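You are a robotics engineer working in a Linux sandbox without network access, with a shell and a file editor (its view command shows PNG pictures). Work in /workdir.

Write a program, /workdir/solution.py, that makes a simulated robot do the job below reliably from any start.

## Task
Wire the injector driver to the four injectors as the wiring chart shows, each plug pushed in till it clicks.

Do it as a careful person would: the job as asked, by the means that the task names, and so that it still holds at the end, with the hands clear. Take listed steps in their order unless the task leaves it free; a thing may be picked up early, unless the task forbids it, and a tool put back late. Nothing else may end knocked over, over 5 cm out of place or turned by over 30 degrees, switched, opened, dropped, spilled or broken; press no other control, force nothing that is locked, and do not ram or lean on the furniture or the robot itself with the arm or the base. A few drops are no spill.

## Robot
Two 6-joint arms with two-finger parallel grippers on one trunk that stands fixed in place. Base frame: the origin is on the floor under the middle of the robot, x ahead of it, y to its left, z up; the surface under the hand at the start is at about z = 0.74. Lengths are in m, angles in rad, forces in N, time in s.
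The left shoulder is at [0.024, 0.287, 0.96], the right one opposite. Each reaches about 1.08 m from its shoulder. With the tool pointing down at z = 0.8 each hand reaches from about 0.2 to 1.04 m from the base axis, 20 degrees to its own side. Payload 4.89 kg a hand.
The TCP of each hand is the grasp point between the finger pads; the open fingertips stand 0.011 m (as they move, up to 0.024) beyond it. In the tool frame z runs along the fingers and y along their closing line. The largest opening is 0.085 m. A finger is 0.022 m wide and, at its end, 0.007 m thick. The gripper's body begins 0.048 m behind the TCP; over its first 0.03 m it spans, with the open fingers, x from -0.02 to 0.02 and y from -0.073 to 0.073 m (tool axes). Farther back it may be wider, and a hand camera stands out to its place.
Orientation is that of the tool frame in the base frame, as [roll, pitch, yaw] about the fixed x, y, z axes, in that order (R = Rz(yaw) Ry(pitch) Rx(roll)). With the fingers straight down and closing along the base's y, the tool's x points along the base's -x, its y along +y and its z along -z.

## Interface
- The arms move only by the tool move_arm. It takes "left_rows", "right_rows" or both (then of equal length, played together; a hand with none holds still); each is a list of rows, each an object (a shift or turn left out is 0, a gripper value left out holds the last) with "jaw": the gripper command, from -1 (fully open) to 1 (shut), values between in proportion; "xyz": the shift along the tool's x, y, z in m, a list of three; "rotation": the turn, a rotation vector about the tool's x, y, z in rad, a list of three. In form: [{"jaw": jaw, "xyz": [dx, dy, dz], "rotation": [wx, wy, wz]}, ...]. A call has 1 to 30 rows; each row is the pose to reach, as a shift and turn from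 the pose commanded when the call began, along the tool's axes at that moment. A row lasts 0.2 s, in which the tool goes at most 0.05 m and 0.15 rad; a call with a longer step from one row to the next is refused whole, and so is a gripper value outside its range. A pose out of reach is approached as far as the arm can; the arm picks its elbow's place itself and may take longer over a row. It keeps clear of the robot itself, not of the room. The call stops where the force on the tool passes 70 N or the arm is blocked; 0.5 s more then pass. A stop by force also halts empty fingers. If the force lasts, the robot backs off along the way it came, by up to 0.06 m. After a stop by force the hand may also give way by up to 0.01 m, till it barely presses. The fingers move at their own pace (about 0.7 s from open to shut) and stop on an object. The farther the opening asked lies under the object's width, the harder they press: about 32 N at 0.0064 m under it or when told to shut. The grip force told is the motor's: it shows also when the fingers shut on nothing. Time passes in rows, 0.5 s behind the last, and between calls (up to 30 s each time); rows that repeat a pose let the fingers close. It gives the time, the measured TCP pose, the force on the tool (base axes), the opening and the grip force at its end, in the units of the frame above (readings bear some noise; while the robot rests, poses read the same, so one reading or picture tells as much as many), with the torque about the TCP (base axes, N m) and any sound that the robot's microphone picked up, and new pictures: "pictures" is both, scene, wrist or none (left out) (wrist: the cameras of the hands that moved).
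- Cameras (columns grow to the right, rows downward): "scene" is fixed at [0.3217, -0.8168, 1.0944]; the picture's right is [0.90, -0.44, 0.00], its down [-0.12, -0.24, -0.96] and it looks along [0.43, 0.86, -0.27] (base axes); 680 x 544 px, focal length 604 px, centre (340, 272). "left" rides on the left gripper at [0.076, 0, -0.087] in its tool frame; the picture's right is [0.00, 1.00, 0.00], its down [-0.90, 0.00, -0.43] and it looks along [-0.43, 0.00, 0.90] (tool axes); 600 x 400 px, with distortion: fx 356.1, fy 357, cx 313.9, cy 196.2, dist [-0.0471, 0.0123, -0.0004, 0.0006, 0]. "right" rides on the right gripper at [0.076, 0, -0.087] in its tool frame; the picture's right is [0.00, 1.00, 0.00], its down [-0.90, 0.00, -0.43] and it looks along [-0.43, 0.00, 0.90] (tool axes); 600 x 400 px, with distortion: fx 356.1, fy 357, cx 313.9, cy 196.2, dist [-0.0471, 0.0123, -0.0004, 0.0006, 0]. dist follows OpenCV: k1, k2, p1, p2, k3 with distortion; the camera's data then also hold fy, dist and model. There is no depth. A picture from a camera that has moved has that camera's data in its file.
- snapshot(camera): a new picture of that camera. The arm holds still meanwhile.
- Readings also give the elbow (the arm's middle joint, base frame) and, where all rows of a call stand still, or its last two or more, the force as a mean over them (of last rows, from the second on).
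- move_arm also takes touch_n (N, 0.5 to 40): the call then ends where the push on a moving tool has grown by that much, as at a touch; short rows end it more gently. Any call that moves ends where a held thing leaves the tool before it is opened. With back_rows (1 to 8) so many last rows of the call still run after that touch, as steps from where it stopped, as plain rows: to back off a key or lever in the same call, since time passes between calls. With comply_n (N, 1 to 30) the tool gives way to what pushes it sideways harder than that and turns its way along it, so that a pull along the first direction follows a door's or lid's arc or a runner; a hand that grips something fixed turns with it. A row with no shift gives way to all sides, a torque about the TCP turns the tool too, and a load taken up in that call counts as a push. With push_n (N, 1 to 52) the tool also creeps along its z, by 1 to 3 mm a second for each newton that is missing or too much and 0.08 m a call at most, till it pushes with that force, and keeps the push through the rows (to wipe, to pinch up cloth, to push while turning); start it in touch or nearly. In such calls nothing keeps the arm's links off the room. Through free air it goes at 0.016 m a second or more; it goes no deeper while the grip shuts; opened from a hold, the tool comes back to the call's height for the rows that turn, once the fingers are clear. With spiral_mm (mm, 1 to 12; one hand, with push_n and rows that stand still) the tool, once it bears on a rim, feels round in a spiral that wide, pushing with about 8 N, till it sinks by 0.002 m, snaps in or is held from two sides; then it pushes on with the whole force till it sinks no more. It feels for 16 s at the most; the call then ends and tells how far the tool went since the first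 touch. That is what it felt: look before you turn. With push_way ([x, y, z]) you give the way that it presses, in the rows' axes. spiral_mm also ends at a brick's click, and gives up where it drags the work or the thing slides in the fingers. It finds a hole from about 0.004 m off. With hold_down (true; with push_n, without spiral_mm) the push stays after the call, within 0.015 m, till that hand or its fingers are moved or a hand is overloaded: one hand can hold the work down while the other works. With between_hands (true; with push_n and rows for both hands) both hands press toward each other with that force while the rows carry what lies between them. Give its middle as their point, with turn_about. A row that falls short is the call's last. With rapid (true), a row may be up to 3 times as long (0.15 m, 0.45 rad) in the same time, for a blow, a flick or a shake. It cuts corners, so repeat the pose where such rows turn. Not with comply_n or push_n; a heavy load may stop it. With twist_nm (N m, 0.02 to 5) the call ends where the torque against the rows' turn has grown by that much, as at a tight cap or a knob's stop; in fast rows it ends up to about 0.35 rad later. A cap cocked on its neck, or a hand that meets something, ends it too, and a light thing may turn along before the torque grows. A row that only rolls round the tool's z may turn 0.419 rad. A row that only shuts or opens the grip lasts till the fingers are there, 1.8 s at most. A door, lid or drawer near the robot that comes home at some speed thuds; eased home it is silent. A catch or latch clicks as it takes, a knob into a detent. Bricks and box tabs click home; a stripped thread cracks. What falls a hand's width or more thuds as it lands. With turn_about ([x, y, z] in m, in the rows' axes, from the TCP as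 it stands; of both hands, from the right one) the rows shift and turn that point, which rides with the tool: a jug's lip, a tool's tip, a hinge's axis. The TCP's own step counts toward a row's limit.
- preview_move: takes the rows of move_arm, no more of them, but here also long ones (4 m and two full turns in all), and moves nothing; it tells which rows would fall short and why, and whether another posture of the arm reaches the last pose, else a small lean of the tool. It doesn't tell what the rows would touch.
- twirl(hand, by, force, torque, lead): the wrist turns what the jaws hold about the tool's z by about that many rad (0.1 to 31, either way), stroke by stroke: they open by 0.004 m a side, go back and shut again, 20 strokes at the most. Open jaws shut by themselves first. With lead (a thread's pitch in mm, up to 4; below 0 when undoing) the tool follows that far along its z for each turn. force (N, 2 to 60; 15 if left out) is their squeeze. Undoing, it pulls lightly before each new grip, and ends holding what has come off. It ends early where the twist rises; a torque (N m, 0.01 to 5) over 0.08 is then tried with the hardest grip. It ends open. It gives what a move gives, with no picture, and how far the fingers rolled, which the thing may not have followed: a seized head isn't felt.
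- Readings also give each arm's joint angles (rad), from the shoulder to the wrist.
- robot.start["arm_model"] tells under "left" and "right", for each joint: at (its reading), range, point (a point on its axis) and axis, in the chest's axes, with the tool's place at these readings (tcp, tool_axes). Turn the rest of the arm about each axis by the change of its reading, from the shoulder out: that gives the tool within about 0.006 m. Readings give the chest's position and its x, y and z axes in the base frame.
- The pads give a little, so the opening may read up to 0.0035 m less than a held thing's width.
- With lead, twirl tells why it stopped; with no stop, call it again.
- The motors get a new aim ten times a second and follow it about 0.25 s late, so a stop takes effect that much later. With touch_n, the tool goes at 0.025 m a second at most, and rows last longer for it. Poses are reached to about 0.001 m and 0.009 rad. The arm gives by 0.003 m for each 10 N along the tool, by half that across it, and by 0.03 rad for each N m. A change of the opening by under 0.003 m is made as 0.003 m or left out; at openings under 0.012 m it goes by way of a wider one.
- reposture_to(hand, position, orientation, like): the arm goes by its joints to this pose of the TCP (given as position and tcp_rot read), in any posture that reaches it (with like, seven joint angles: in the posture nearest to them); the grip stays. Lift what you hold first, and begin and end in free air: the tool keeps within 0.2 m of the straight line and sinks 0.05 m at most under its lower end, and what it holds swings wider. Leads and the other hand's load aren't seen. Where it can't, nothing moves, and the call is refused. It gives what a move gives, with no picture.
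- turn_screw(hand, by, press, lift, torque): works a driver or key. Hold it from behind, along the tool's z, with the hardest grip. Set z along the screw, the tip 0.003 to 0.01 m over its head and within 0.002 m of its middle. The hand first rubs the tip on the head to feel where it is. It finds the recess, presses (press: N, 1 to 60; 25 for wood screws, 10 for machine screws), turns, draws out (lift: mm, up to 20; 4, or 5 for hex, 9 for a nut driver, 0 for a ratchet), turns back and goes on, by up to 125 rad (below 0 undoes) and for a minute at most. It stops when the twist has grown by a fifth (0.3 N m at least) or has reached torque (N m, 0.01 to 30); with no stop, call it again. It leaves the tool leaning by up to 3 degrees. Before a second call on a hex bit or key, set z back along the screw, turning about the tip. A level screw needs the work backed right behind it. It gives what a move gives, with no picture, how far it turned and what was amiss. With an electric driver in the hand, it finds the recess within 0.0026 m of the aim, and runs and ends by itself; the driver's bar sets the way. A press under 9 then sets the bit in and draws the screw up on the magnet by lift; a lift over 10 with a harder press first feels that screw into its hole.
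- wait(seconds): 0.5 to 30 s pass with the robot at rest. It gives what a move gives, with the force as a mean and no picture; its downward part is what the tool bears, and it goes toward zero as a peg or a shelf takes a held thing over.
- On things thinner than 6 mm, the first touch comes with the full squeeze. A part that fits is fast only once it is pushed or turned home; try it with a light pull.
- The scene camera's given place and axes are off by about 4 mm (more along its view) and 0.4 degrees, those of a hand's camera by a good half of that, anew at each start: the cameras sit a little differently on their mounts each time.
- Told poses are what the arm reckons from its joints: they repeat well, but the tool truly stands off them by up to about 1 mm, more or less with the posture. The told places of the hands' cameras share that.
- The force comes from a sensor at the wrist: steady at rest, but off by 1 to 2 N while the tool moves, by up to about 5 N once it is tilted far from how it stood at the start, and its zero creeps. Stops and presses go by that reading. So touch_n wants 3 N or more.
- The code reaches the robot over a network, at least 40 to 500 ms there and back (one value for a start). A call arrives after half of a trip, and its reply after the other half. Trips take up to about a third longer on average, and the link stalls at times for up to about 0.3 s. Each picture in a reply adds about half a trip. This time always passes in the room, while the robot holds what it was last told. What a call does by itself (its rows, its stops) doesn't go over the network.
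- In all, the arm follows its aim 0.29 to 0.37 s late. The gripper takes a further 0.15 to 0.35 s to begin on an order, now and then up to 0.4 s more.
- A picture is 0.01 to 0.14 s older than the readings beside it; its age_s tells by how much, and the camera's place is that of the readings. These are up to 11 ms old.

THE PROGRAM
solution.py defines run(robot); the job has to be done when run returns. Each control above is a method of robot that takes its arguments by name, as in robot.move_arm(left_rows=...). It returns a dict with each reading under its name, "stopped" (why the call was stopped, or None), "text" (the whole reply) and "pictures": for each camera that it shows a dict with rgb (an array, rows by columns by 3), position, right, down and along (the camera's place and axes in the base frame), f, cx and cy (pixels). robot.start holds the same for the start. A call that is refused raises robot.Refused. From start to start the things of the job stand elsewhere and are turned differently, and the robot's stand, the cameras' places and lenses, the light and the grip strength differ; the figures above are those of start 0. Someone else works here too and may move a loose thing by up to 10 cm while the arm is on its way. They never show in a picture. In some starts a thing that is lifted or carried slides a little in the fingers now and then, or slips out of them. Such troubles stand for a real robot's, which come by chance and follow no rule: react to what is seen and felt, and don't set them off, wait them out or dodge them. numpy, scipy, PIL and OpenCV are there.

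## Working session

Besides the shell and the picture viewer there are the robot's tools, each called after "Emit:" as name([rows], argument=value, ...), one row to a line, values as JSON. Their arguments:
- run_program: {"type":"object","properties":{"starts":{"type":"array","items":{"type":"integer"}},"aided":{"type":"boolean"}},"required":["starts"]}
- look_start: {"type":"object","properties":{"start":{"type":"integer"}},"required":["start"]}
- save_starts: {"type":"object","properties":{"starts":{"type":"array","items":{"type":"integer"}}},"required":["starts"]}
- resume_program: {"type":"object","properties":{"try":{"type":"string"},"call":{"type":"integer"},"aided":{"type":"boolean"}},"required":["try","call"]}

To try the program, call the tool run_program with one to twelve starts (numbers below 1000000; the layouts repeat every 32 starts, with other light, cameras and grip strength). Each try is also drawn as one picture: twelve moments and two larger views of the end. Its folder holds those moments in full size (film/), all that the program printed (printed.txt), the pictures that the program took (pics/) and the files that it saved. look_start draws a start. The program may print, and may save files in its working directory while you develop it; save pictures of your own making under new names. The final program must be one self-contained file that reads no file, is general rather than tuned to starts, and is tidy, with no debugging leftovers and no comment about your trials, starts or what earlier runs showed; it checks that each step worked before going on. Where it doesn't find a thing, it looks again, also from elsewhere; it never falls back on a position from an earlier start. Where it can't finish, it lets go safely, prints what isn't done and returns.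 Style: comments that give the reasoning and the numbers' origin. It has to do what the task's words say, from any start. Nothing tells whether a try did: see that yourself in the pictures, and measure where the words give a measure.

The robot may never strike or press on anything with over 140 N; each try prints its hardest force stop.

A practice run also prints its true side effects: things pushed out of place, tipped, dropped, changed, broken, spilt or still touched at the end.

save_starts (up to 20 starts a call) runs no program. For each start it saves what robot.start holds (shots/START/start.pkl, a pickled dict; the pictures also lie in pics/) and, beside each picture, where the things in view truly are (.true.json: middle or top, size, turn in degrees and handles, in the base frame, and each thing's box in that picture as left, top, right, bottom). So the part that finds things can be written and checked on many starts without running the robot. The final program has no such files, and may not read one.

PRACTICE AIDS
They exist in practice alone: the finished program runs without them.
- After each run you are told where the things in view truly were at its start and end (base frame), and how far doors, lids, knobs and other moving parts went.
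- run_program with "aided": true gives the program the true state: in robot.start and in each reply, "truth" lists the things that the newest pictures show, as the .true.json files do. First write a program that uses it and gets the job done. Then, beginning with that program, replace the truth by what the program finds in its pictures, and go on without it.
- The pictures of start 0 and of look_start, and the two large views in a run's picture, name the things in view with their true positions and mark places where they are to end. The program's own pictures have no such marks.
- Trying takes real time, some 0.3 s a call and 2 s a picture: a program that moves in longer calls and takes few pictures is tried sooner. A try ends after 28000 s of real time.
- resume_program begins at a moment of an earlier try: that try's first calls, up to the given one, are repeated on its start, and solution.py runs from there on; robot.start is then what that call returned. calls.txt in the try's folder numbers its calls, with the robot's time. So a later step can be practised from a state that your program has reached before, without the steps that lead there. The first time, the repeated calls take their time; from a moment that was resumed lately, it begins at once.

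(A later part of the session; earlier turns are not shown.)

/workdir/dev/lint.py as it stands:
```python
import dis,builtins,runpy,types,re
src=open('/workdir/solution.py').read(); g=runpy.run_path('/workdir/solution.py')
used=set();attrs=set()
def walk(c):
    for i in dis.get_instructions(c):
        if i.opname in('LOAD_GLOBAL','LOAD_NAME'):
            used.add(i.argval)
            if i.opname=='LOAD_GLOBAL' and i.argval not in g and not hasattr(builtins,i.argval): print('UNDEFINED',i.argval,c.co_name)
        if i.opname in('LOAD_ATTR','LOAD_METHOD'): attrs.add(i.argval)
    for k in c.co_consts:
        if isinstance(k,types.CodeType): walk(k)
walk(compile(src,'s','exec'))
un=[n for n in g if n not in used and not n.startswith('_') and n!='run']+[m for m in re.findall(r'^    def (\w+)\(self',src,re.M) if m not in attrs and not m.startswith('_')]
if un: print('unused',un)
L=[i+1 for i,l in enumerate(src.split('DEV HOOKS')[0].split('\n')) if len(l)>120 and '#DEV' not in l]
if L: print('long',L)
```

View /workdir/v/b.png

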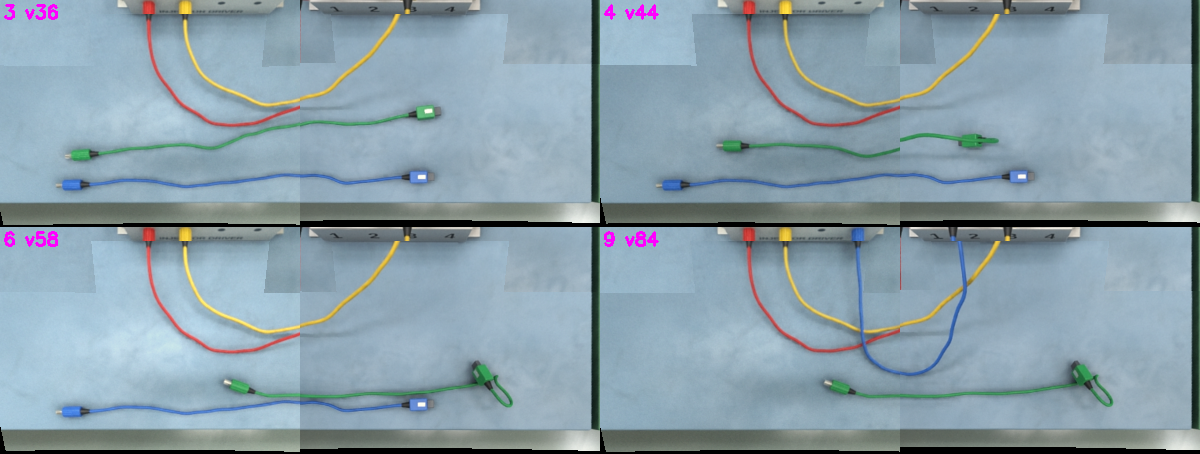

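```bash
cd /workdir; ls; wc -l src/*.py; cat build.sh; cat src/o_work.py
```

```text
__pycache__
build.sh
dev
old
pics
runs
shots
solution.py
src
start0
v
  229 src/a_base.py
  111 src/b_sockets.py
   88 src/c_chart.py
  156 src/d_plugs.py
   92 src/e_site.py
   93 src/f_layout.py
   68 src/g_grips.py
  176 src/h_plan.py
   39 src/hooks.py
  102 src/m_motion.py
  101 src/n_look.py
  321 src/o_work.py
  100 src/p_job.py
 1676 total
#!/bin/bash
cd /workdir/src
if [ "$1" = final ]; then cat [a-r]_*.py | grep -v '#DEV$' > ../solution.py; else cat [a-r]_*.py $1 hooks.py > ../solution.py; fi
python ../dev/lint.py
# ---------------------------------------------------------------- handling the leads

TRAVEL = 0.2        # height of the TCP over the bench that clears the injectors
SNAG = 5            # a pull on a lead that is above the force sensor's noise, and unplugs nothing

# A socket's mouth takes a nose that is up to 1.5 mm off: where to try, aside and up.
SEARCH = 0.0015 * np.array([(0, 0), (0, 1), (0, -1), (1, 0), (-1, 0), (0, 2), (0, -2)])


class Handler:
    """The things that the hands do with one lead at a time."""

    def __init__(self, arms, site, progress):
        self.arms, self.site, self.progress = arms, site, progress
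        self.held = {}          # by kind: the plug's pose in the tool frame

    def at_travel_height(self, pose):
        return pose.moved(max(self.site.bench + TRAVEL - pose.p[2], 0) * Z)

    def withdraw(self, kinds):
        """Draw the hands back along their fingers, then up and out of each other's way."""
        paths, frame = {}, self.site.frame
        for kind in kinds:
            clear = self.arms.aim[kind.hand] * Pose(-0.03 * Z)
            x, y, z = frame.local(clear.p)
            path = [clear, Pose(frame([min(x, -0.06), y, TRAVEL]), clear.R)] if z < TRAVEL + 0.02 else []
            paths[kind.hand] = path + [self.site.viewpoint([-0.2, 0.34 * SIDE[kind], 0.36], 0)]
        self.arms.move(paths)

    def make_way(self, kind, place):
        """Take the other hand away from where this one is going to work."""
        aside = max(0.34, HANDS_APART + 0.06 - SIDE[kind] * self.site.frame.local(place)[1])
        self.arms.move({MATE[kind].hand: self.site.viewpoint([-0.22, -aside * SIDE[kind], 0.36], 0)})

    def balk(self, plugs, why):
        self.progress.balked.update(plug.end for plug in plugs)
        raise Setback(why)

    def sight_lying(self, plug, view):
        lying = level([*plug.pose.p[:2], self.site.bench + PLUG_RADIUS], plug.pose.heading)
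        plug = fit_lying(view, plug.colour, plug.kind, lying, (8, 4, 2))
        print("  hover", plug.colour, plug.kind.name, round(plug.quality, 2), (lying.step_to(plug.pose) * 1e3).round(1), plug.upright)  #DEV
        if plug.quality < 0.45:
            raise Setback("the plug isn't where it was")
        return plug

    def reach(self, plugs, grips):
        """Bring the open fingers round the plugs. Each is sighted again from close above, which
        updates plugs and grips (both by kind)."""
        arms, progress = self.arms, self.progress

        def tools(short=0.0):
            return {kind.hand: grips[kind].tool(plug.pose) * Pose(-short * Z) for kind, plug in plugs.items()}

        for kind, plug in plugs.items():
            if len(plugs) == 1:
                self.make_way(kind, plug.pose.p)
        paths = {hand: [self.at_travel_height(pose), pose] for hand, pose in tools(HOVER).items()}
        far = [plug for kind, plug in plugs.items() if not arms.reaches(kind.hand, paths[kind.hand])]
        if far or not arms.move(paths, 0.03, {kind.hand: grips[kind].opening for kind in plugs}, rest=2):
            self.balk(far or plugs.values(), "the hand can't get over the plug")
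        for kind, plug in plugs.items():
            if plug.end in progress.plugged:
                continue
            plugs[kind] = plug = self.sight_lying(plug, arms.look(kind.hand))
            crowd = leads_at(plug.view, beside(plug.pose), others(plug.colour)).mean()
            print("  crowd %.2f" % crowd)  #DEV
            if crowd > 0.02 and grips[kind] == progress.firm_grip(plug):
                if kind is SQUARE:      # its flat sides hold in a grip that stays above the other lead
                    grips[kind] = side_grip(kind, grips[kind].pitch, 2 * LEAD_RADIUS + 0.0004)
                elif progress.shifted[plug.end] < 3:
                    self.balk([plug], "another lead lies against the plug")
        arms.settle(tools(0.025), 0.001)
        for hand, goal in tools().items():
            if not arms.move({hand: goal}, touch_n=8):
                arms.move({hand: arms.aim[hand] * Pose(-0.001 * Z)})

    def grasp(self, plugs, grips, slack):
        """Close the fingers on the plugs; depth and width have to be right within slack."""
        arms = self.arms
        self.reach(plugs, grips)
        high = [plug for kind, plug in plugs.items()
                if np.linalg.norm(arms.pose(kind.hand).p - grips[kind].tool(plug.pose).p) > 2.4 * slack]
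        if high:
            self.balk(high, "something is in the fingers' way")
        arms.hold({kind.hand: 0 for kind in plugs})
        missed = [plug for kind, plug in plugs.items() if abs(arms.opening(kind.hand) - grips[kind].width) > slack]
        if missed:
            self.balk(missed, "the fingers didn't close on the plug alone")

    def shift(self, plug, grip, goal, last_grip=None):
        """Move a plug to another place, just high enough to clear the other plugs. It is let go
        3 mm up, so that the opening fingers can't wedge it against the bench."""
        arms, progress, hand = self.arms, self.progress, plug.kind.hand
        print("drag", plug.colour, plug.kind.name, "yaw %d pitch %d back %d" % (grip.yaw / DEG, grip.pitch / DEG, grip.back * 1e3), (self.site.frame.local(plug.pose.p)[:2] * 1e3).round(), "to", (self.site.frame.local(goal.p)[:2] * 1e3).round())  #DEV
        progress.shifted[plug.end] += 1
        progress.missed.add((plug.end, grip))
        self.grasp({plug.kind: plug}, {plug.kind: grip}, 0.004)
        progress.missed.remove((plug.end, grip))
        progress.balked.discard(plug.end)
        there = (last_grip or grip).tool(goal)
        arms.move({hand: [pose.moved(3 * PLUG_RADIUS * Z) for pose in (arms.aim[hand], there)]}, touch_n=SNAG + 1)
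        if arms.opening(hand) > grip.width / 2:     # if it has slipped out, the next look finds it
            arms.move({hand: arms.aim[hand].moved((there.p[2] + 0.003 - arms.aim[hand].p[2]) * Z)}, touch_n=SNAG)
        arms.hold({hand: grip.opening})
        self.withdraw([plug.kind])

    def roll_over(self, plug):
        """Give a square plug a quarter turn, unless a look from the side shows its latch on top
        after all; tells which. A latch that isn't on the near face is on the far one or below."""
        heading = wrap(plug.pose.heading - self.site.frame.heading)
        grips = rolling_grips(heading)
        across = level(plug.pose.p, plug.pose.heading + grips[0].yaw)
        self.make_way(SQUARE, plug.pose.p)
        views = self.arms.look_from({SQUARE.hand: camera_at(across([-0.15, 0, 0.18]), across.heading, 15 * DEG)})
        plug = self.sight_lying(plug, views[SQUARE.hand])
        print("roll", plug.colour, plug.upright, plug.shows_latch)  #DEV
        if not plug.upright:
            first, last = grips if plug.shows_latch else grips[::-1]
            self.progress.shifted[plug.end] -= 1
            self.shift(plug, first, plug.pose, last)
        return not plug.upright

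    def take(self, plugs):
        plugs, grips = dict(plugs), {kind: self.progress.firm_grip(plug) for kind, plug in plugs.items()}
        self.grasp(plugs, grips, 0.0015)
        for kind, plug in plugs.items():        # the closing pads have centred it and squared it up
            place = self.arms.pose(kind.hand).local(plug.pose.p) * [1, 0, 1]
            self.held[kind] = Pose(place, tool_axes(0, grips[kind].pitch).T)

    def unplug(self, plug):
        self.take({plug.kind: plug})
        self.progress.plugged.remove(plug.end)
        self.bring({plug.kind: self.site.seat(*plug.end, NOSE + 0.012)}, 0.003)

    def lost(self, kinds):
        """Those of the held plugs that have left the fingers; they no longer count as held."""
        lost = [kind for kind in kinds if abs(self.arms.opening(kind.hand) - kind.width) > 0.003]
        self.held = {kind: pose for kind, pose in self.held.items() if kind not in lost}
        return lost

    def where(self, kind):
        return self.arms.pose(kind.hand) * self.held[kind]

    def tools_for(self, goals):
        return {kind.hand: pose * self.held[kind].inverse() for kind, pose in goals.items()}

    def bring(self, goals, step=0.025, **options):
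        """Move the held plugs to these poses. With touch_n, tells whether they got there."""
        done = self.arms.move(self.tools_for(goals), step, **options)
        if self.lost(goals):
            raise Setback("a plug slipped out of the fingers")
        if not done and "touch_n" not in options:
            raise Setback("a move was stopped")
        return done

    def lift(self):
        """Lift a whole lead. It is held nearly taut, so that it doesn't sweep the bench, and goes
        out from under the wired leads before it goes up."""
        frame, wired = self.site.frame, self.progress.wired

        def taut(ends, height, span=TAUT):
            middle, way = (ends[ROUND] + ends[SQUARE]) / 2, unit(ends[ROUND] - ends[SQUARE])
            return {kind: frame * level([*(middle + SIDE[kind] * way * span / 2), height],
                                        np.arctan2(*SIDE[kind] * way[::-1])) for kind in KINDS}

        here = {kind: np.minimum(frame.local(self.where(kind).p)[:2], [-0.09, 1]) for kind in KINDS}
        out = {kind: np.array([min(-0.12, self.site.front_of(wired) - 0.04), SIDE[kind]]) for kind in KINDS}
        inward = 0.003 * unit(self.where(SQUARE).p - self.where(ROUND).p)
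        self.bring({kind: self.where(kind).moved(0.03 * Z + SIDE[kind] * inward) for kind in KINDS}, 0.015)
        guard = {"touch_n": SNAG} if self.progress.plugged else {}
        if not all(self.bring(goals, **guard) for goals in (taut(here, 0.07), taut(out, 0.07), taut(out, 0.17))):
            # It is wound round a wired lead. That does no harm once it has slack.
            print("snag")  #DEV
            self.bring(taut({kind: np.array([-0.14, SIDE[kind]]) for kind in KINDS}, 0.17, TAUT - 0.1), 0.015)

    def straighten(self, plugs):
        """Take a lead up and draw its kinks out, in rows so short that the pull stays light."""
        self.take(plugs)
        self.lift()
        self.bring({ROUND: self.where(ROUND) * Pose(0.02 * X)}, 0.001, touch_n=3)

    def carry_both(self, colour):
        frame = self.site.frame
        self.lift()
        aside = frame.local(self.site.socket(colour, SQUARE).p)[1]
        self.bring({SQUARE: frame * level([-0.08, aside, 0.17], 0),
                    ROUND: frame * level([-0.08, aside + HANDS_APART + 0.04, 0.15], 0)})

    def carry_one(self, colour, kind):
        """Lift the loose end of a half wired lead, toward its other end so as not to pull on that."""
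        here = self.where(kind)
        inward = unit((self.site.seat(colour, MATE[kind], 0.1).p - here.p) * [1, 1, 0])
        self.bring({kind: here.moved(0.03 * Z + 0.004 * inward)}, 0.015)
        self.bring({kind: here.moved(max(kind.height + 0.04, 0.12) * Z + 0.02 * inward)})

    def line_up(self, colour, kind, gripped):
        """Sight the held plug and its socket in one picture; gives the plug's pose when home."""
        view, tool = self.arms.look(kind.hand), self.arms.pose(kind.hand)
        spread = np.array([0.004, 0.0003, 0.0015, 0.01, 0.3, 0.01])     # it can slide only along the pads
        plug = fit_plug(view, colour, kind, tool * gripped, spread, (10, 5, 3, 2))
        slide = gripped.step_to(tool.inverse() * plug.pose)
        print("  slide", colour, kind.name, round(plug.quality, 2), (slide * 1e3).round(1))  #DEV
        if plug.quality < 0.38 or np.linalg.norm(slide[:3]) > 0.005:
            raise Setback("a plug has slid in the fingers")
        spread[2] = 0.0004 + 0.1 * abs(slide[4]) ** 3   # if it hasn't tipped, the grip tells its height best
        plug = fit_plug(view, colour, kind, plug.pose, spread, (3, 2), tool * gripped)
        print("  held", colour, kind.name, round(plug.quality, 2), (gripped.step_to(tool.inverse() * plug.pose) * 1e3).round(1), plug.shows_latch, "was", (gripped.p * 1e3).round(1).tolist(), "grip", self.arms.reply[kind.hand + "_grasp_force"])  #DEV
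        self.held[kind] = tool.inverse() * plug.pose
        nearly_home = self.site.seat(colour, kind, 0.003) * self.held[kind].inverse()   # the hull is drawn full
        if not clearance(nearly_home(gripper_hull(kind.width)), self.site.boxes):
            raise Setback("a plug has tipped in the fingers")
        socket = self.site.socket(colour, kind)
        pixel, score = match_socket(view, kind, socket, half=0.0065)
        seen = socket.local(view.on_plane(pixel, socket.p, socket.R[:, 0])[0])
        print("  socket", colour, kind.name, round(score, 2), (seen * 1e3).round(1))  #DEV
        # This steep view tells the socket's height no better than the survey did.
        return self.site.seat(colour, kind) * Pose(seen * [0, 1, 0.5] * (score > 0.9))

    def push_home(self, kind, seat):
        """Push the plug in till it clicks, and try it with a light pull; tells whether it holds.
        The arm gives 0.3 mm a newton, so each step adds 7 N at most. A plug clicks at 10 to 15 N
        and comes out again at 9 N; one that resists with its nose still out is on the rim."""
        arms, hand = self.arms, kind.hand
        arms.settle(self.tools_for({kind: seat * Pose(-(NOSE + 0.004) * X)}), 0.0007)
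        idle, arms.heard = arms.force(hand), ""

        def push_at(ahead):
            """The push, and how far the plug stands out, when the hand aims this far past home."""
            self.bring({kind: seat * Pose(ahead * X)}, 0.003, rest=2)
            return (idle - arms.force(hand)) @ seat.R[:, 0], -seat.local(self.where(kind).p)[0]

        for ahead in np.arange(-0.007, 0.014, 0.002):
            push, out = push_at(ahead)
            if "snap" in arms.heard or push > (12 if out > 0.0065 else 24):
                break
        print("  in", (seat.step_to(self.where(kind)) * 1e3).round(1), "%.0f" % push, arms.heard)  #DEV
        if "snap" not in arms.heard:
            return False
        if push < 15:       # it can click a millimetre short of its stop
            push, out = push_at(ahead + 0.002)
        print("  on %.1f %.0f" % (-out * 1e3, push))  #DEV
        for back in np.arange(0.0003, 0.005, 0.0006):
            push, _ = push_at(-out - back)
            print("  tug %.1f %.1f" % (back * 1e3, -push))  #DEV
            if push < -2:
                return "pop" not in arms.heard
        return False

    def insert(self, colour, kind):
        site, gripped = self.site, self.held[kind]
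        self.bring({kind: site.seat(colour, kind, 0.06).moved(0.04 * Z)})      # over the other plugs
        seat = site.seat(colour, kind)
        for aside, up in SEARCH:
            self.bring({kind: seat * Pose(-(NOSE + 0.012) * X)}, 0.01, rest=2)
            seat = self.line_up(colour, kind, gripped) * Pose([0, aside, up])
            if self.push_home(kind, seat):
                break
        else:
            raise Setback("the plug didn't click")
        self.arms.hold({kind.hand: kind.width + 0.012})
        del self.held[kind]
        self.progress.plugged.add((colour, kind))
        self.withdraw([kind])

    def wire(self, colour, plugs):
        self.take(plugs)
        if len(plugs) == 2:
            self.carry_both(colour)
        else:
            self.carry_one(colour, *plugs)
        for kind in KINDS:
            if kind in plugs:
                self.insert(colour, kind)

    def pay_out(self, kind, down):
        """Raise a lead by one end till it hangs free, and lay it straight across the bench. The
        hand comes down on an arc round the other end, so that the lead is never pushed. High up
        it tilts toward its own side as far as its reach demands."""
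        for tilt in (0, 0.3, 0.6, 0.9):
            way_down = [Pose(down(TAUT * np.array([np.cos(angle) - 1, 0, 0.94 * np.sin(angle)])),
                             down.R @ turn(tilt * angle * Y)) * self.held[kind].inverse()
                        for angle in np.arange(72, 0, -12) * DEG]
            if self.arms.reaches(kind.hand, way_down[::-1]):
                break
        print("payout tilt", tilt)  #DEV
        start, top = self.arms.aim[kind.hand], way_down[0]
        self.make_way(kind, top.p)
        way_up = [self.at_travel_height(start), top.moved(0.2 * down.R[:, 0]), top]
        if self.arms.move({kind.hand: way_up}, touch_n=SNAG + 2):
            self.arms.move({kind.hand: way_down}, 0.02)

    def let_go(self, places):
        """Put down what is held at these places (by kind), and take the hands away."""
        arms, frame = self.arms, self.site.frame
        self.lost(self.held)
        free = [kind for kind in KINDS if kind not in self.held]
        if free:
            arms.hold({kind.hand: max(0.028, arms.opening(kind.hand) + 0.008) for kind in free})
            self.withdraw(free)
        if not self.held:
            return
        for kind in self.held:
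            near = 0.04 + frame.local(self.where(kind).p)[0]
            if near > 0:        # straight out of the socket, then up over the other plugs
                out = arms.aim[kind.hand].moved(-near * frame.R[:, 0])
                arms.move({kind.hand: [out, out.moved(frame.R @ [-0.04, 0, 0.05])]}, 0.01)
        if len(self.held) < len(places):
            kind, = self.held
            self.pay_out(kind, places[kind])
        # A plug that has slid may hang lower than thought, so the last of the way goes by touch.
        down = self.tools_for({kind: places[kind].moved(0.002 * Z) for kind in self.held})
        arms.move({hand: [pose.moved(max(arms.aim[hand].p[2] - pose.p[2], 0.03) * Z), pose.moved(0.025 * Z)]
                   for hand, pose in down.items()}, 0.02)
        for hand, pose in down.items():
            arms.move({hand: pose}, touch_n=SNAG)
        arms.hold(dict.fromkeys(down, 0.028))
        self.withdraw(self.held)
        self.held = {}
```

```bash
cd /workdir; cat src/p_job.py; cat src/hooks.py
```

```text
# ---------------------------------------------------------------- the job

MOST_STEPS, MOST_SETBACKS, MOST_SHIFTS = 60, 18, 6      # some four times what a tangle takes


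class Job:
    def __init__(self, robot):
        self.arms, self.progress = Arms(robot), Progress()
        self.site = self.handler = self.planner = self.colour = None

    def prepare(self):
        self.site = site = survey(self.arms)
        self.handler = Handler(self.arms, site, self.progress)
        self.handler.withdraw(KINDS)
        for colour, kind in ENDS:
            # As upright as reaches, with 15 mm to spare and room to lift the fingers off the plug.
            # The least lean keeps the knuckles off the panel if the lead's weight tips the plug.
            socket = site.socket(colour, kind)
            for lean in np.arange(7, 33, 5) * DEG:
                if self.arms.reaches(kind.hand, [Pose(socket(0.05 * Z), tool_axes(socket.heading, lean))]):
                    break
            self.progress.lean[colour, kind] = lean
        print("  pitch", [round(p / DEG) for p in self.progress.lean.values()])  #DEV

    def let_go(self):
        if self.planner:
            self.handler.let_go(self.planner.resting_places(self.colour))

    def next_step(self, seated):
        """Look the bench over and do one thing: shift a plug, roll one over, or wire a lead."""
        progress, handler = self.progress, self.handler
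        layout = overview(self.arms, self.site, set(ENDS) - progress.plugged)
        progress.over = layout.over + Counter({pair: 0.6 * count for pair, count in progress.over.items()})
        self.planner = planner = Planner(self.site, layout, progress)
        self.colour, shifts = colour, _ = planner.plan()
        plugs = dict(layout.plugs[colour])
        for plug, place in shifts:
            grips = planner.shifting_grips(plug)
            if grips and progress.shifted[plug.end] < MOST_SHIFTS:
                return handler.shift(plug, grips[0], place)
            if plug.colour == colour and (plug.end in progress.balked or not planner.has_room(plug, plug.pose)):
                del plugs[plug.kind]
        loose = [kind for kind in KINDS if (colour, kind) not in progress.plugged]
        if len(plugs) == len(loose):
            if all(plug.upright for plug in plugs.values()):
                return handler.wire(colour, plugs)
            progress.rolls[colour] += 1
            if progress.rolls[colour] <= 2:
                return handler.roll_over(plugs[SQUARE]) or handler.wire(colour, plugs)
            if len(plugs) == 1:
                plugs = {}

        # An end is out of sight or out of the hand's reach, or the square plug springs back because
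        # its lead isn't free to roll with it. Lay the lead out anew, by the ends that can be had.
        print("FETCH", colour, [k.name for k in plugs])  #DEV
        progress.balked -= {(colour, kind) for kind in KINDS}
        if len(plugs) == 2:
            handler.straighten(plugs)
        elif plugs:
            handler.take(plugs)
        elif len(loose) == 1:
            handler.unplug(seated[colour, MATE[loose[0]]])
        else:
            raise Setback("neither end of the lead can be taken")
        progress.rolls[colour] = 0
        self.let_go()

    def work(self):
        self.prepare()
        progress = self.progress
        for _ in range(MOST_STEPS):
            seated = inspect(self.arms, self.site, progress.plugged) if progress.plugged else {}
            progress.plugged = set(seated)
            proud = [plug for plug in seated.values() if not self.site.is_home(plug)]
            if len(seated) == len(ENDS) and not proud or progress.setbacks.total() >= MOST_SETBACKS:
                progress.plugged -= {plug.end for plug in proud}
                break
            try:
                if proud:
                    print("RESEAT", proud[0].colour, proud[0].kind.name)  #DEV
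                    self.colour = proud[0].colour
                    self.handler.unplug(proud[0])
                    self.handler.insert(*proud[0].end)
                else:
                    self.next_step(seated)
            except Setback as setback:
                print(f"Once more with the {self.colour} lead: {setback}.")
                progress.setbacks[self.colour] += 1
                self.let_go()


def run(robot):
    job = Job(robot)
    for stage in (job.work, job.let_go):
        try:
            stage()
        except (Setback, robot.Refused) as trouble:
            print(f"Can't go on: {trouble}.")
    undone = [f"{colour} {kind.name}" for colour, kind in ENDS if (colour, kind) not in job.progress.plugged]
    print(f"Not plugged in: {', '.join(undone)}." if undone else "All eight plugs have clicked and are home.")

# ---------------------------------------------------------------- DEV HOOKS
import pickle as _pk, time as _time, importlib as _il
_insp=_il.import_module('inspect')
_LOG=[]; np.set_printoptions(suppress=True)
def _caller():
    return '/'.join(f.function for f in _insp.stack(0)[2:7][::-1] if f.function not in('move','hold','play','<dictcomp>','<listcomp>','run','_run','<module>'))
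_look0=Arms.look; _play0=Arms.play
def _look(self,hand):
    v=_look0(self,hand); p=dict(v.picture); p['rgb']=cv2.imencode('.png',np.asarray(p['rgb']))[1].tobytes(); t=self.pose(hand)
    v.n=len(_LOG)
    _LOG.append(dict(n=len(_LOG),hand=hand,pic=p,tool=(t.p,t.R),mount=(self.mount[hand].p,self.mount[hand].R),white=self.white[hand],opening=self.opening(hand),tag=_caller(),truth=self.reply.get('truth'),clock=self.reply['clock']))
    _C[0]+=1
    print('  #%d [view %d %s %s]'%(_C[0],v.n,hand,_LOG[-1]['tag'].split('/')[-1])); return v
_C=[0]
def _play(self,poses,opening,options):
    r=_play0(self,poses,opening,options); R=self.reply; _C[0]+=1
    ex=[l for l in R['text'].split('\n') if not l.startswith(('stops so far','clock','left_','right_','chest','left joints','right joints'))]
    s='  #%d t%.0f %s'%(_C[0],R['clock'],_caller().split('/')[-1])
    for h in poses:
        t=self.pose(h); s+=' | %s %s e%s a%.0f F%s w%.1f'%(h[0],(t.p*1e3).round(1).tolist(),((t.p-poses[h][-1].p)*1e3).round(1).tolist(),1e3*np.linalg.norm(t.step_to(poses[h][-1])[3:]),self.force(h).round(1).tolist(),self.opening(h)*1e3)
    print(s.replace(', ',' '),*(['!!']+[e[:150] for e in ex] if ex else [])); return r
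_re0=Arms.reaches
def _re(self,*a):
    _C[0]+=1; return _re0(self,*a)
Arms.reaches=_re
Arms.look=_look; Arms.play=_play
_run0=run
import builtins as _b, traceback as _tb
_OUT=[]
def print(*a): _OUT.append(' '.join(map(str,a)))
def run(robot):
    t=_time.process_time()
    try: _run0(robot)
    except Exception:
        print('CRASH',_tb.format_exc())
    finally:
        _pk.dump(_LOG,open('views.pkl','wb')); open('log.txt','w').write('\n'.join(_OUT)+'\n')
        _b.print('\n'.join([l for l in _OUT if not l.startswith(' ')][-1:])[-200:],'| cpu %.0f'%(_time.process_time()-t))
```

```bash
cd /workdir; cat src/a_base.py src/d_plugs.py
```

```text
"""Wire the injector driver to the four injectors as the wiring chart shows.

Both hand cameras are first calibrated on their own fingers. They then find the two rows of
sockets and read the chart. Lead by lead, the left hand takes the round plug and the right hand
the square one; each plug is lined up with its socket by sight, pushed in till it clicks and
tried with a light pull. A last look checks all eight plugs.

Lengths are in m, angles in rad, forces in N. Sizes of the parts were measured in calibrated
close-up pictures; those of the robot come from its description.
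"""
import itertools
from collections import Counter
from dataclasses import dataclass, field, replace
from functools import cache, cached_property

import cv2
import numpy as np
from scipy import ndimage
from scipy.optimize import least_squares
from scipy.sparse.csgraph import minimum_spanning_tree
from scipy.spatial import cKDTree
from scipy.spatial.transform import Rotation

# ---------------------------------------------------------------- geometry

X, Y, Z = np.eye(3)
DEG = np.pi / 180
HANDS = ("left", "right")
BENCH_GUESS = 0.74          # from the robot's description; the sockets' height refines it


def turn(vector):
    return Rotation.from_rotvec(vector).as_matrix()


def unit(v):
    return v / np.maximum(np.linalg.norm(v, axis=-1, keepdims=True), 1e-12)


def wrap(angle):
    return (angle + np.pi) % (2 * np.pi) - np.pi


class Pose:
    """A rigid frame: origin p and axes R (columns)."""

    def __init__(self, p=(0, 0, 0), R=np.eye(3)):
        self.p, self.R = np.array(p, float), np.array(R, float)

    def __call__(self, points):
        return np.asarray(points) @ self.R.T + self.p

    def __mul__(self, other):
        return Pose(self(other.p), self.R @ other.R)

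    def local(self, points):
        return (np.asarray(points) - self.p) @ self.R

    def inverse(self):
        return Pose(-self.p @ self.R, self.R.T)

    def moved(self, shift):
        return Pose(self.p + shift, self.R)

    def nudged(self, step):
        """Shifted by step[:3] and turned by step[3:], both in its own axes."""
        return self * Pose(step[:3], turn(step[3:]))

    def step_to(self, other):
        return np.r_[self.local(other.p), Rotation.from_matrix(self.R.T @ other.R).as_rotvec()]

    @property
    def heading(self):
        return np.arctan2(self.R[1, 0], self.R[0, 0])


def level(p, heading):
    return Pose(p, turn(heading * Z))


def tool_axes(heading=0.0, pitch=0.0, roll=0.0):
    """Fingers down and the camera looking along heading; pitch swings the fingertips ahead,
    roll swings them to the left."""
    return turn(heading * Z) @ turn(roll * X) @ turn(-pitch * Y) @ np.diag([-1.0, 1.0, -1.0])


# ---------------------------------------------------------------- cameras

# A hand camera's place and axes (right, down, along) in its tool frame, as described.
NOMINAL_MOUNT = Pose([0.0758, 0, -0.087], Rotation.from_euler("xyz", [-0.445, 0, np.pi / 2]).as_matrix())


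def camera_at(place, heading=0.0, pitch=0.0):
    """The tool pose that puts its camera at this place."""
    axes = tool_axes(heading, pitch)
    return Pose(np.asarray(place) - axes @ NOMINAL_MOUNT.p, axes)


def sample(image, pixels):
    return ndimage.map_coordinates(image, [pixels[..., 1], pixels[..., 0]], order=1, mode="nearest")


def peak_offset(before, at, after):
    """Where the parabola through three equally spaced values peaks."""
    return np.clip(0.5 * (before - after) / np.minimum(before - 2 * at + after, -1e-9), -1, 1)


# Hue (degrees) at which each lead's colour fades in, is full, still full, and has faded out. The
# bench (205) and the driver's housing (200) lie just short of the blue lead (218).
HUES = {"red": (-25, -15, 14, 24), "yellow": (26, 35, 62, 75),
        "green": (105, 120, 160, 172), "blue": (206, 213, 240, 255)}
COLOURS = tuple(HUES)
BENCH_COLOUR = np.array([0.86, 1.0, 1.09])      # red : green : blue where grey things look grey


def others(colour):
    return [other for other in COLOURS if other != colour]


class View:
    """A picture with the pose of the camera that took it."""

    def __init__(self, picture, camera, white=(1, 1, 1)):
        self.picture, self.camera, self.white = picture, camera, white
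        self.rgb = np.asarray(picture["rgb"], np.float32) / np.float32(white)
        self.grey = self.rgb.mean(2)
        self.K = np.array([[picture["f"], 0, picture["cx"]],
                           [0, picture.get("fy", picture["f"]), picture["cy"]], [0, 0, 1]])
        self.dist = np.array(picture.get("dist", np.zeros(5)), float)

    @cached_property
    def value(self):
        return self.rgb.max(2)

    @cached_property
    def tint(self):
        """For each lead, how much of its colour each pixel has."""
        hue = cv2.cvtColor(cv2.GaussianBlur(self.rgb, (0, 0), 0.6), cv2.COLOR_RGB2HSV)[..., 0]
        chroma = self.value - self.rgb.min(2)
        return {colour: np.float32(chroma * np.interp((hue + 60) % 360 - 60, band, [0, 1, 1, 0]))
                for colour, band in HUES.items()}

    @cached_property
    def mask(self):
        """The leads are 60 to 80 % saturated, in a glare 30 %; the bench 20 %."""
        return {colour: np.float32(tint > 0.25 * self.value + 9) for colour, tint in self.tint.items()}

    def shows(self, points, margin=0):
        pixels = self.project(points)
        return ((pixels > margin) & (pixels < np.subtract(self.grey.shape[::-1], margin + 1))).all(-1)

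    def project(self, points, camera=None):
        q = (camera or self.camera).local(points)
        depth = np.maximum(q[..., 2], 1e-4)
        x, y = np.clip(q[..., 0] / depth, -3, 3), np.clip(q[..., 1] / depth, -3, 3)
        k1, k2, p1, p2, k3 = self.dist
        r = x * x + y * y
        gain = 1 + r * (k1 + r * (k2 + r * k3))
        u = x * gain + 2 * p1 * x * y + p2 * (r + 2 * x * x)
        v = y * gain + p1 * (r + 2 * y * y) + 2 * p2 * x * y
        return np.stack([u * self.K[0, 0] + self.K[0, 2], v * self.K[1, 1] + self.K[1, 2]], -1)

    def rays(self, pixels):
        q = cv2.undistortPoints(np.array(pixels, float).reshape(-1, 1, 2), self.K, self.dist)[:, 0]
        return np.c_[q, np.ones(len(q))] @ self.camera.R.T

    def on_plane(self, pixels, point, normal=Z):
        rays = self.rays(pixels)
        return self.camera.p + rays * ((point - self.camera.p) @ normal / (rays @ normal))[:, None]

    def resample(self, image, points):
        """The image's values at a grid of points in space; 0 outside the picture."""
        pixels = self.project(points).astype(np.float32)
        return cv2.remap(image, pixels[..., 0], pixels[..., 1], cv2.INTER_LINEAR)


def find_edges(image, pixels, normals, reach):
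    """The steepest rise of the image along each normal: its pixel and its slope."""
    steps = np.arange(-reach - 1, reach + 1.01, 0.25)
    profile = sample(image, pixels[:, None] + steps[:, None] * normals[:, None])
    slope = 4 * ndimage.gaussian_filter1d(profile, 3, axis=1, order=1, mode="nearest")
    i, k = np.arange(len(pixels)), slope[:, 4:-4].argmax(1) + 4
    offset = steps[k] + 0.25 * peak_offset(slope[i, k - 1], slope[i, k], slope[i, k + 1])
    return pixels + offset[:, None] * normals, slope[i, k]


def finger_outline(opening):
    """Points on the outline of the open finger pads (tool frame), the edges' directions and
    their outer sides. A pad is 22 x 37.3 x 6.5 mm, with rounded corners at its tip."""
    y = opening / 2
    edges = [([-0.011, y, -0.024], [-0.011, y, 0.004], 14, -X),
             ([-0.007, y, 0.0104], [0.007, y, 0.0104], 8, Z),
             ([0.00914, y + 0.001, 0.0095], [0.00914, y + 0.0055, 0.0095], 6, X),
             ([0.011, y + 0.00645, -0.003], [0.011, y + 0.00645, 0.005], 4, Y),
             ([-0.011, y + 0.0008, -0.0269], [-0.011, y + 0.0024, -0.0269], 3, -Z)]
    rows = [np.array([point, np.subtract(b, a), outside]) * [1, side, 1]
            for side in (-1, 1) for a, b, count, outside in edges for point in np.linspace(a, b, count)]
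    return np.array(rows).transpose(1, 0, 2)


def calibrate_mount(picture, opening):
    """The camera's true pose in the tool frame, from where it sees the open fingers, and the
    share of their outline that agrees. Mounts are off by some 2.5 mm and 0.25 degrees."""
    view = View(picture, NOMINAL_MOUNT)
    bright = cv2.GaussianBlur(view.value, (0, 0), 0.7)
    points, along, outside = finger_outline(opening)
    pixels = view.project(points)
    normals = unit((view.project(points + 0.01 * along) - pixels)[:, ::-1] * [1, -1])
    normals *= np.sign(((view.project(points + 0.001 * outside) - pixels) * normals).sum(1))[:, None]

    shifts = np.mgrid[-32:33, -32:33].reshape(2, -1).T[:, None]
    contrast = np.log((sample(bright, pixels + shifts + 2 * normals) + 10)
                      / (sample(bright, pixels + shifts - 2 * normals) + 10)).clip(-0.3, 0.7)
    found, weight, step = pixels.copy(), np.ones(len(pixels)), np.zeros(6)
    for finger in (points[:, 1] < 0, points[:, 1] > 0):
        found[finger] += shifts[contrast[:, finger].mean(1).argmax(), 0]

    def miss(step):
        return ((view.project(points, NOMINAL_MOUNT.nudged(step)) - found) * normals).sum(1)

    spread = np.repeat([0.0025, 0.004], 3)
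    for loss, reach in (("soft_l1", 4), ("soft_l1", 2), ("cauchy", 2)):
        step = least_squares(lambda s: np.r_[miss(s) * weight / 0.25, s / spread], step,
                             x_scale=0.001, loss=loss, f_scale=1.5).x
        found, slope = find_edges(bright, view.project(points, NOMINAL_MOUNT.nudged(step)), normals, reach)
        weight = slope > 10
    return NOMINAL_MOUNT.nudged(step), np.mean(weight & (abs(miss(step)) < 0.5))


# ---------------------------------------------------------------- plugs

# A plug's frame has its origin in the middle of the coloured body, x toward the nose and, on the
# square plug, z toward the metal latch, which has to be on top in the socket.
BODY = 0.013        # half the body's length
NOSE = 0.010
BOOT = 0.0123
PLUG_RADIUS = 0.008
LEAD_RADIUS = 0.0023


def ring(x, radius):
    angles = np.linspace(0, 2 * np.pi, 24, endpoint=False)
    return np.c_[np.full(24, x), radius * np.cos(angles), radius * np.sin(angles)]


def grid(xs, ys, zs):
    return np.array(list(itertools.product(xs, ys, zs)), float)


def rounded_box(half, radius):
    corner = np.subtract(half, radius) + radius * unit(grid(*[[0, 1]] * 3)[1:])
    return np.vstack([corner * signs for signs in grid(*[[-1, 1]] * 3)])


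BODY_SHAPE = {ROUND: np.vstack([ring(-BODY, 0.0071), ring(-0.0116, 0.008), ring(0.0116, 0.008), ring(BODY, 0.0071)]),
              SQUARE: rounded_box([BODY, 0.009, 0.008], 0.0018)}
BOOT_SHAPE = np.vstack([ring(-BODY, 0.00475), ring(-BODY - BOOT, 0.0029)])


@dataclass(eq=False)
class Plug:
    colour: str
    kind: Kind
    pose: Pose
    quality: float      # share of its outline that the picture bore out
    misfit: float       # mean distance of the outline from the picture's edges, in pixels
    view: View

    @property
    def end(self):
        return self.colour, self.kind

    @cached_property
    def shows_latch(self):
        """The latch shows as a patch without the plug's colour, near the nose."""
        def tint(points):
            return np.percentile(sample(self.view.tint[self.colour], self.view.project(self.pose(points))), 75)

        patch = grid([0.004, 0.006, 0.008], [-0.001, 0, 0.001], [0.0088])
        plain = grid([-0.009, -0.006, -0.003], [-0.004, 0, 0.004], [0.008])
        return bool(unit(self.pose.local(self.view.camera.p))[2] > 0.4 and tint(patch) < 0.5 * tint(plain))

    @property
    def upright(self):
        return self.kind is ROUND or self.pose.R[2, 2] > 0.7 and self.shows_latch

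    @property
    def box(self):
        return self.pose, [-0.024, -0.008, -0.008], [0.022, 0.008, 0.008]


def outline(view, shape, pose):
    """Points of a convex shape on its outline in the picture, their pixels and outward normals."""
    pixels = view.project(pose(shape))
    hull = cv2.convexHull(np.float32(pixels), returnPoints=False)[:, 0]
    hull = np.r_[hull, hull[0]]
    sides = np.diff(pixels[hull], axis=0)
    run_up = np.r_[0, np.cumsum(np.linalg.norm(sides, axis=1))]
    at = np.interp(np.arange(0.1, run_up[-1], 1.5), run_up, np.arange(len(hull)))
    k, share = at.astype(int), at[:, None] % 1
    points = shape[hull[k]] * (1 - share) + shape[hull[k + 1]] * share
    return points, view.project(pose(points)), unit(sides[k, ::-1] * [1, -1])


def clear_of(pixels, rim):
    return np.array([cv2.pointPolygonTest(np.float32(rim), (u, v), True) < -2 for u, v in pixels])


def fit_plug(view, colour, kind, pose, spread, reaches=(4, 3, 2), expected=None):
    """Fit the outlines of the coloured body and of the black boot to the picture, starting from
    pose. spread tells how far the plug may be from the expected pose (shifts, then turns)."""
    expected = expected or pose
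    for reach in reaches:
        body, boot = outline(view, BODY_SHAPE[kind], pose), outline(view, BOOT_SHAPE, pose)
        from_behind = pose.local(view.camera.p)[0] < -0.03
        parts = []
        for (points, pixels, normals), image, seen in (
                (body, -view.tint[colour], clear_of(body[1], boot[1])),
                (boot, view.value + view.tint[colour], clear_of(boot[1], body[1]) | from_behind)):
            found, slope = find_edges(image, pixels, normals, reach)
            weight = (slope > 4) & view.shows(pose(points), 3)
            parts.append([array[seen] for array in (points, normals, found, weight)])
        points, normals, found, weight = (np.concatenate(arrays) for arrays in zip(*parts))

        def miss(step):
            return ((view.project(expected.nudged(step)(points)) - found) * normals).sum(1)

        def residuals(step):
            # Neighbouring edge points err together, so each counts for little; far ones hardly.
            m = miss(step)
            return np.r_[weight * m / np.sqrt(1 + (2 * m / reach) ** 2), step / spread]

        step = least_squares(residuals, expected.step_to(pose), x_scale=spread, max_nfev=12).x
        pose = expected.nudged(step)
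    distance = np.where(weight, abs(miss(step)), 2).clip(0, 2)
    return Plug(colour, kind, pose, np.mean(distance < 1), distance.mean(), view)


def fit_lying(view, colour, kind, pose, reaches=(4, 3, 2)):
    """Fit a plug that lies on the bench. A square one that shows no latch may lie on its side."""
    spread = np.array([0.005, 0.005, 0.0006, 0.02, 0.03, 0.3])
    flat = fit_plug(view, colour, kind, pose, spread, reaches)
    if flat.upright:
        return flat
    facing = pose.nudged([0, 0, 0.001, -np.copysign(np.pi / 2, pose.local(view.camera.p)[1]), 0, 0])
    on_side = fit_plug(view, colour, kind, facing, spread[[0, 2, 1, 3, 5, 4]], reaches)
    return on_side if on_side.shows_latch or on_side.misfit < flat.misfit else flat


def find_plugs(view, colour, bench):
    """The plugs of this colour on the bench, best first; each is fitted as either kind."""
    mask = view.mask[colour]
    holes, _ = ndimage.label(mask == 0)
    solid = np.uint8((mask > 0) | (np.bincount(holes.ravel())[holes] < 500))        # fill the latch in
    thickness = cv2.distanceTransform(solid, cv2.DIST_L2, 5)
    pixels = np.argwhere((thickness > 2.9) & (ndimage.maximum_filter(thickness, 81) < 34))[:, ::-1]
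    if not len(pixels):
        return []
    places = view.on_plane(pixels, (bench + PLUG_RADIUS) * Z)
    radius = thickness[pixels[:, 1], pixels[:, 0]] * view.camera.local(places)[:, 2] / view.K[0, 0]
    places = places[(radius > 0.004) & (radius < 0.015)]
    places = places[np.unique(np.round(places[:, :2] / 0.003), axis=0, return_index=True)[1]][:600]
    if not len(places):
        return []

    # What a plug shows: a body of its colour with none beside it, a black boot, and its lead.
    black = np.float32(view.value < 0.6 * np.percentile(view.value, 60)) * (1 - mask)
    around = np.vstack([grid([-0.01, 0, 0.01], [-0.016, 0.016], [0]), grid([0.023], [-0.005, 0, 0.005], [0])])
    probes = [(mask, grid([-0.011, -0.004, 0.004, 0.011], [-0.0055, 0.0055], [0.003])),
              (black, grid([-0.023, -0.0205, -0.018], [-0.001, 0.001], [0.001])),
              (1 - mask, around),
              (cv2.dilate(mask, np.ones((3, 3))), grid([-0.034, -0.031], [0], [0]))]
    headings = np.arange(0, 360, 10) * DEG
    turns = Rotation.from_rotvec(headings[:, None] * Z).as_matrix()
    score = np.prod([0.15 + 0.85 * sample(image, view.project(
        places[:, None, None] + np.einsum("hij,pj->hpi", turns, points))).mean(2) for image, points in probes], 0)
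    plugs = []
    while score.max() > 0.3 and len(plugs) < 4:
        i, k = np.unravel_index(score.argmax(), score.shape)
        score[np.linalg.norm(places - places[i], axis=1) < 0.018] = 0
        plugs.append({kind: fit_lying(view, colour, kind, level(places[i], headings[k])) for kind in KINDS})
    plugs = [fits for fits in plugs if max(plug.quality for plug in fits.values()) > 0.55]
    return sorted(plugs, key=lambda fits: min(plug.misfit for plug in fits.values()))
```

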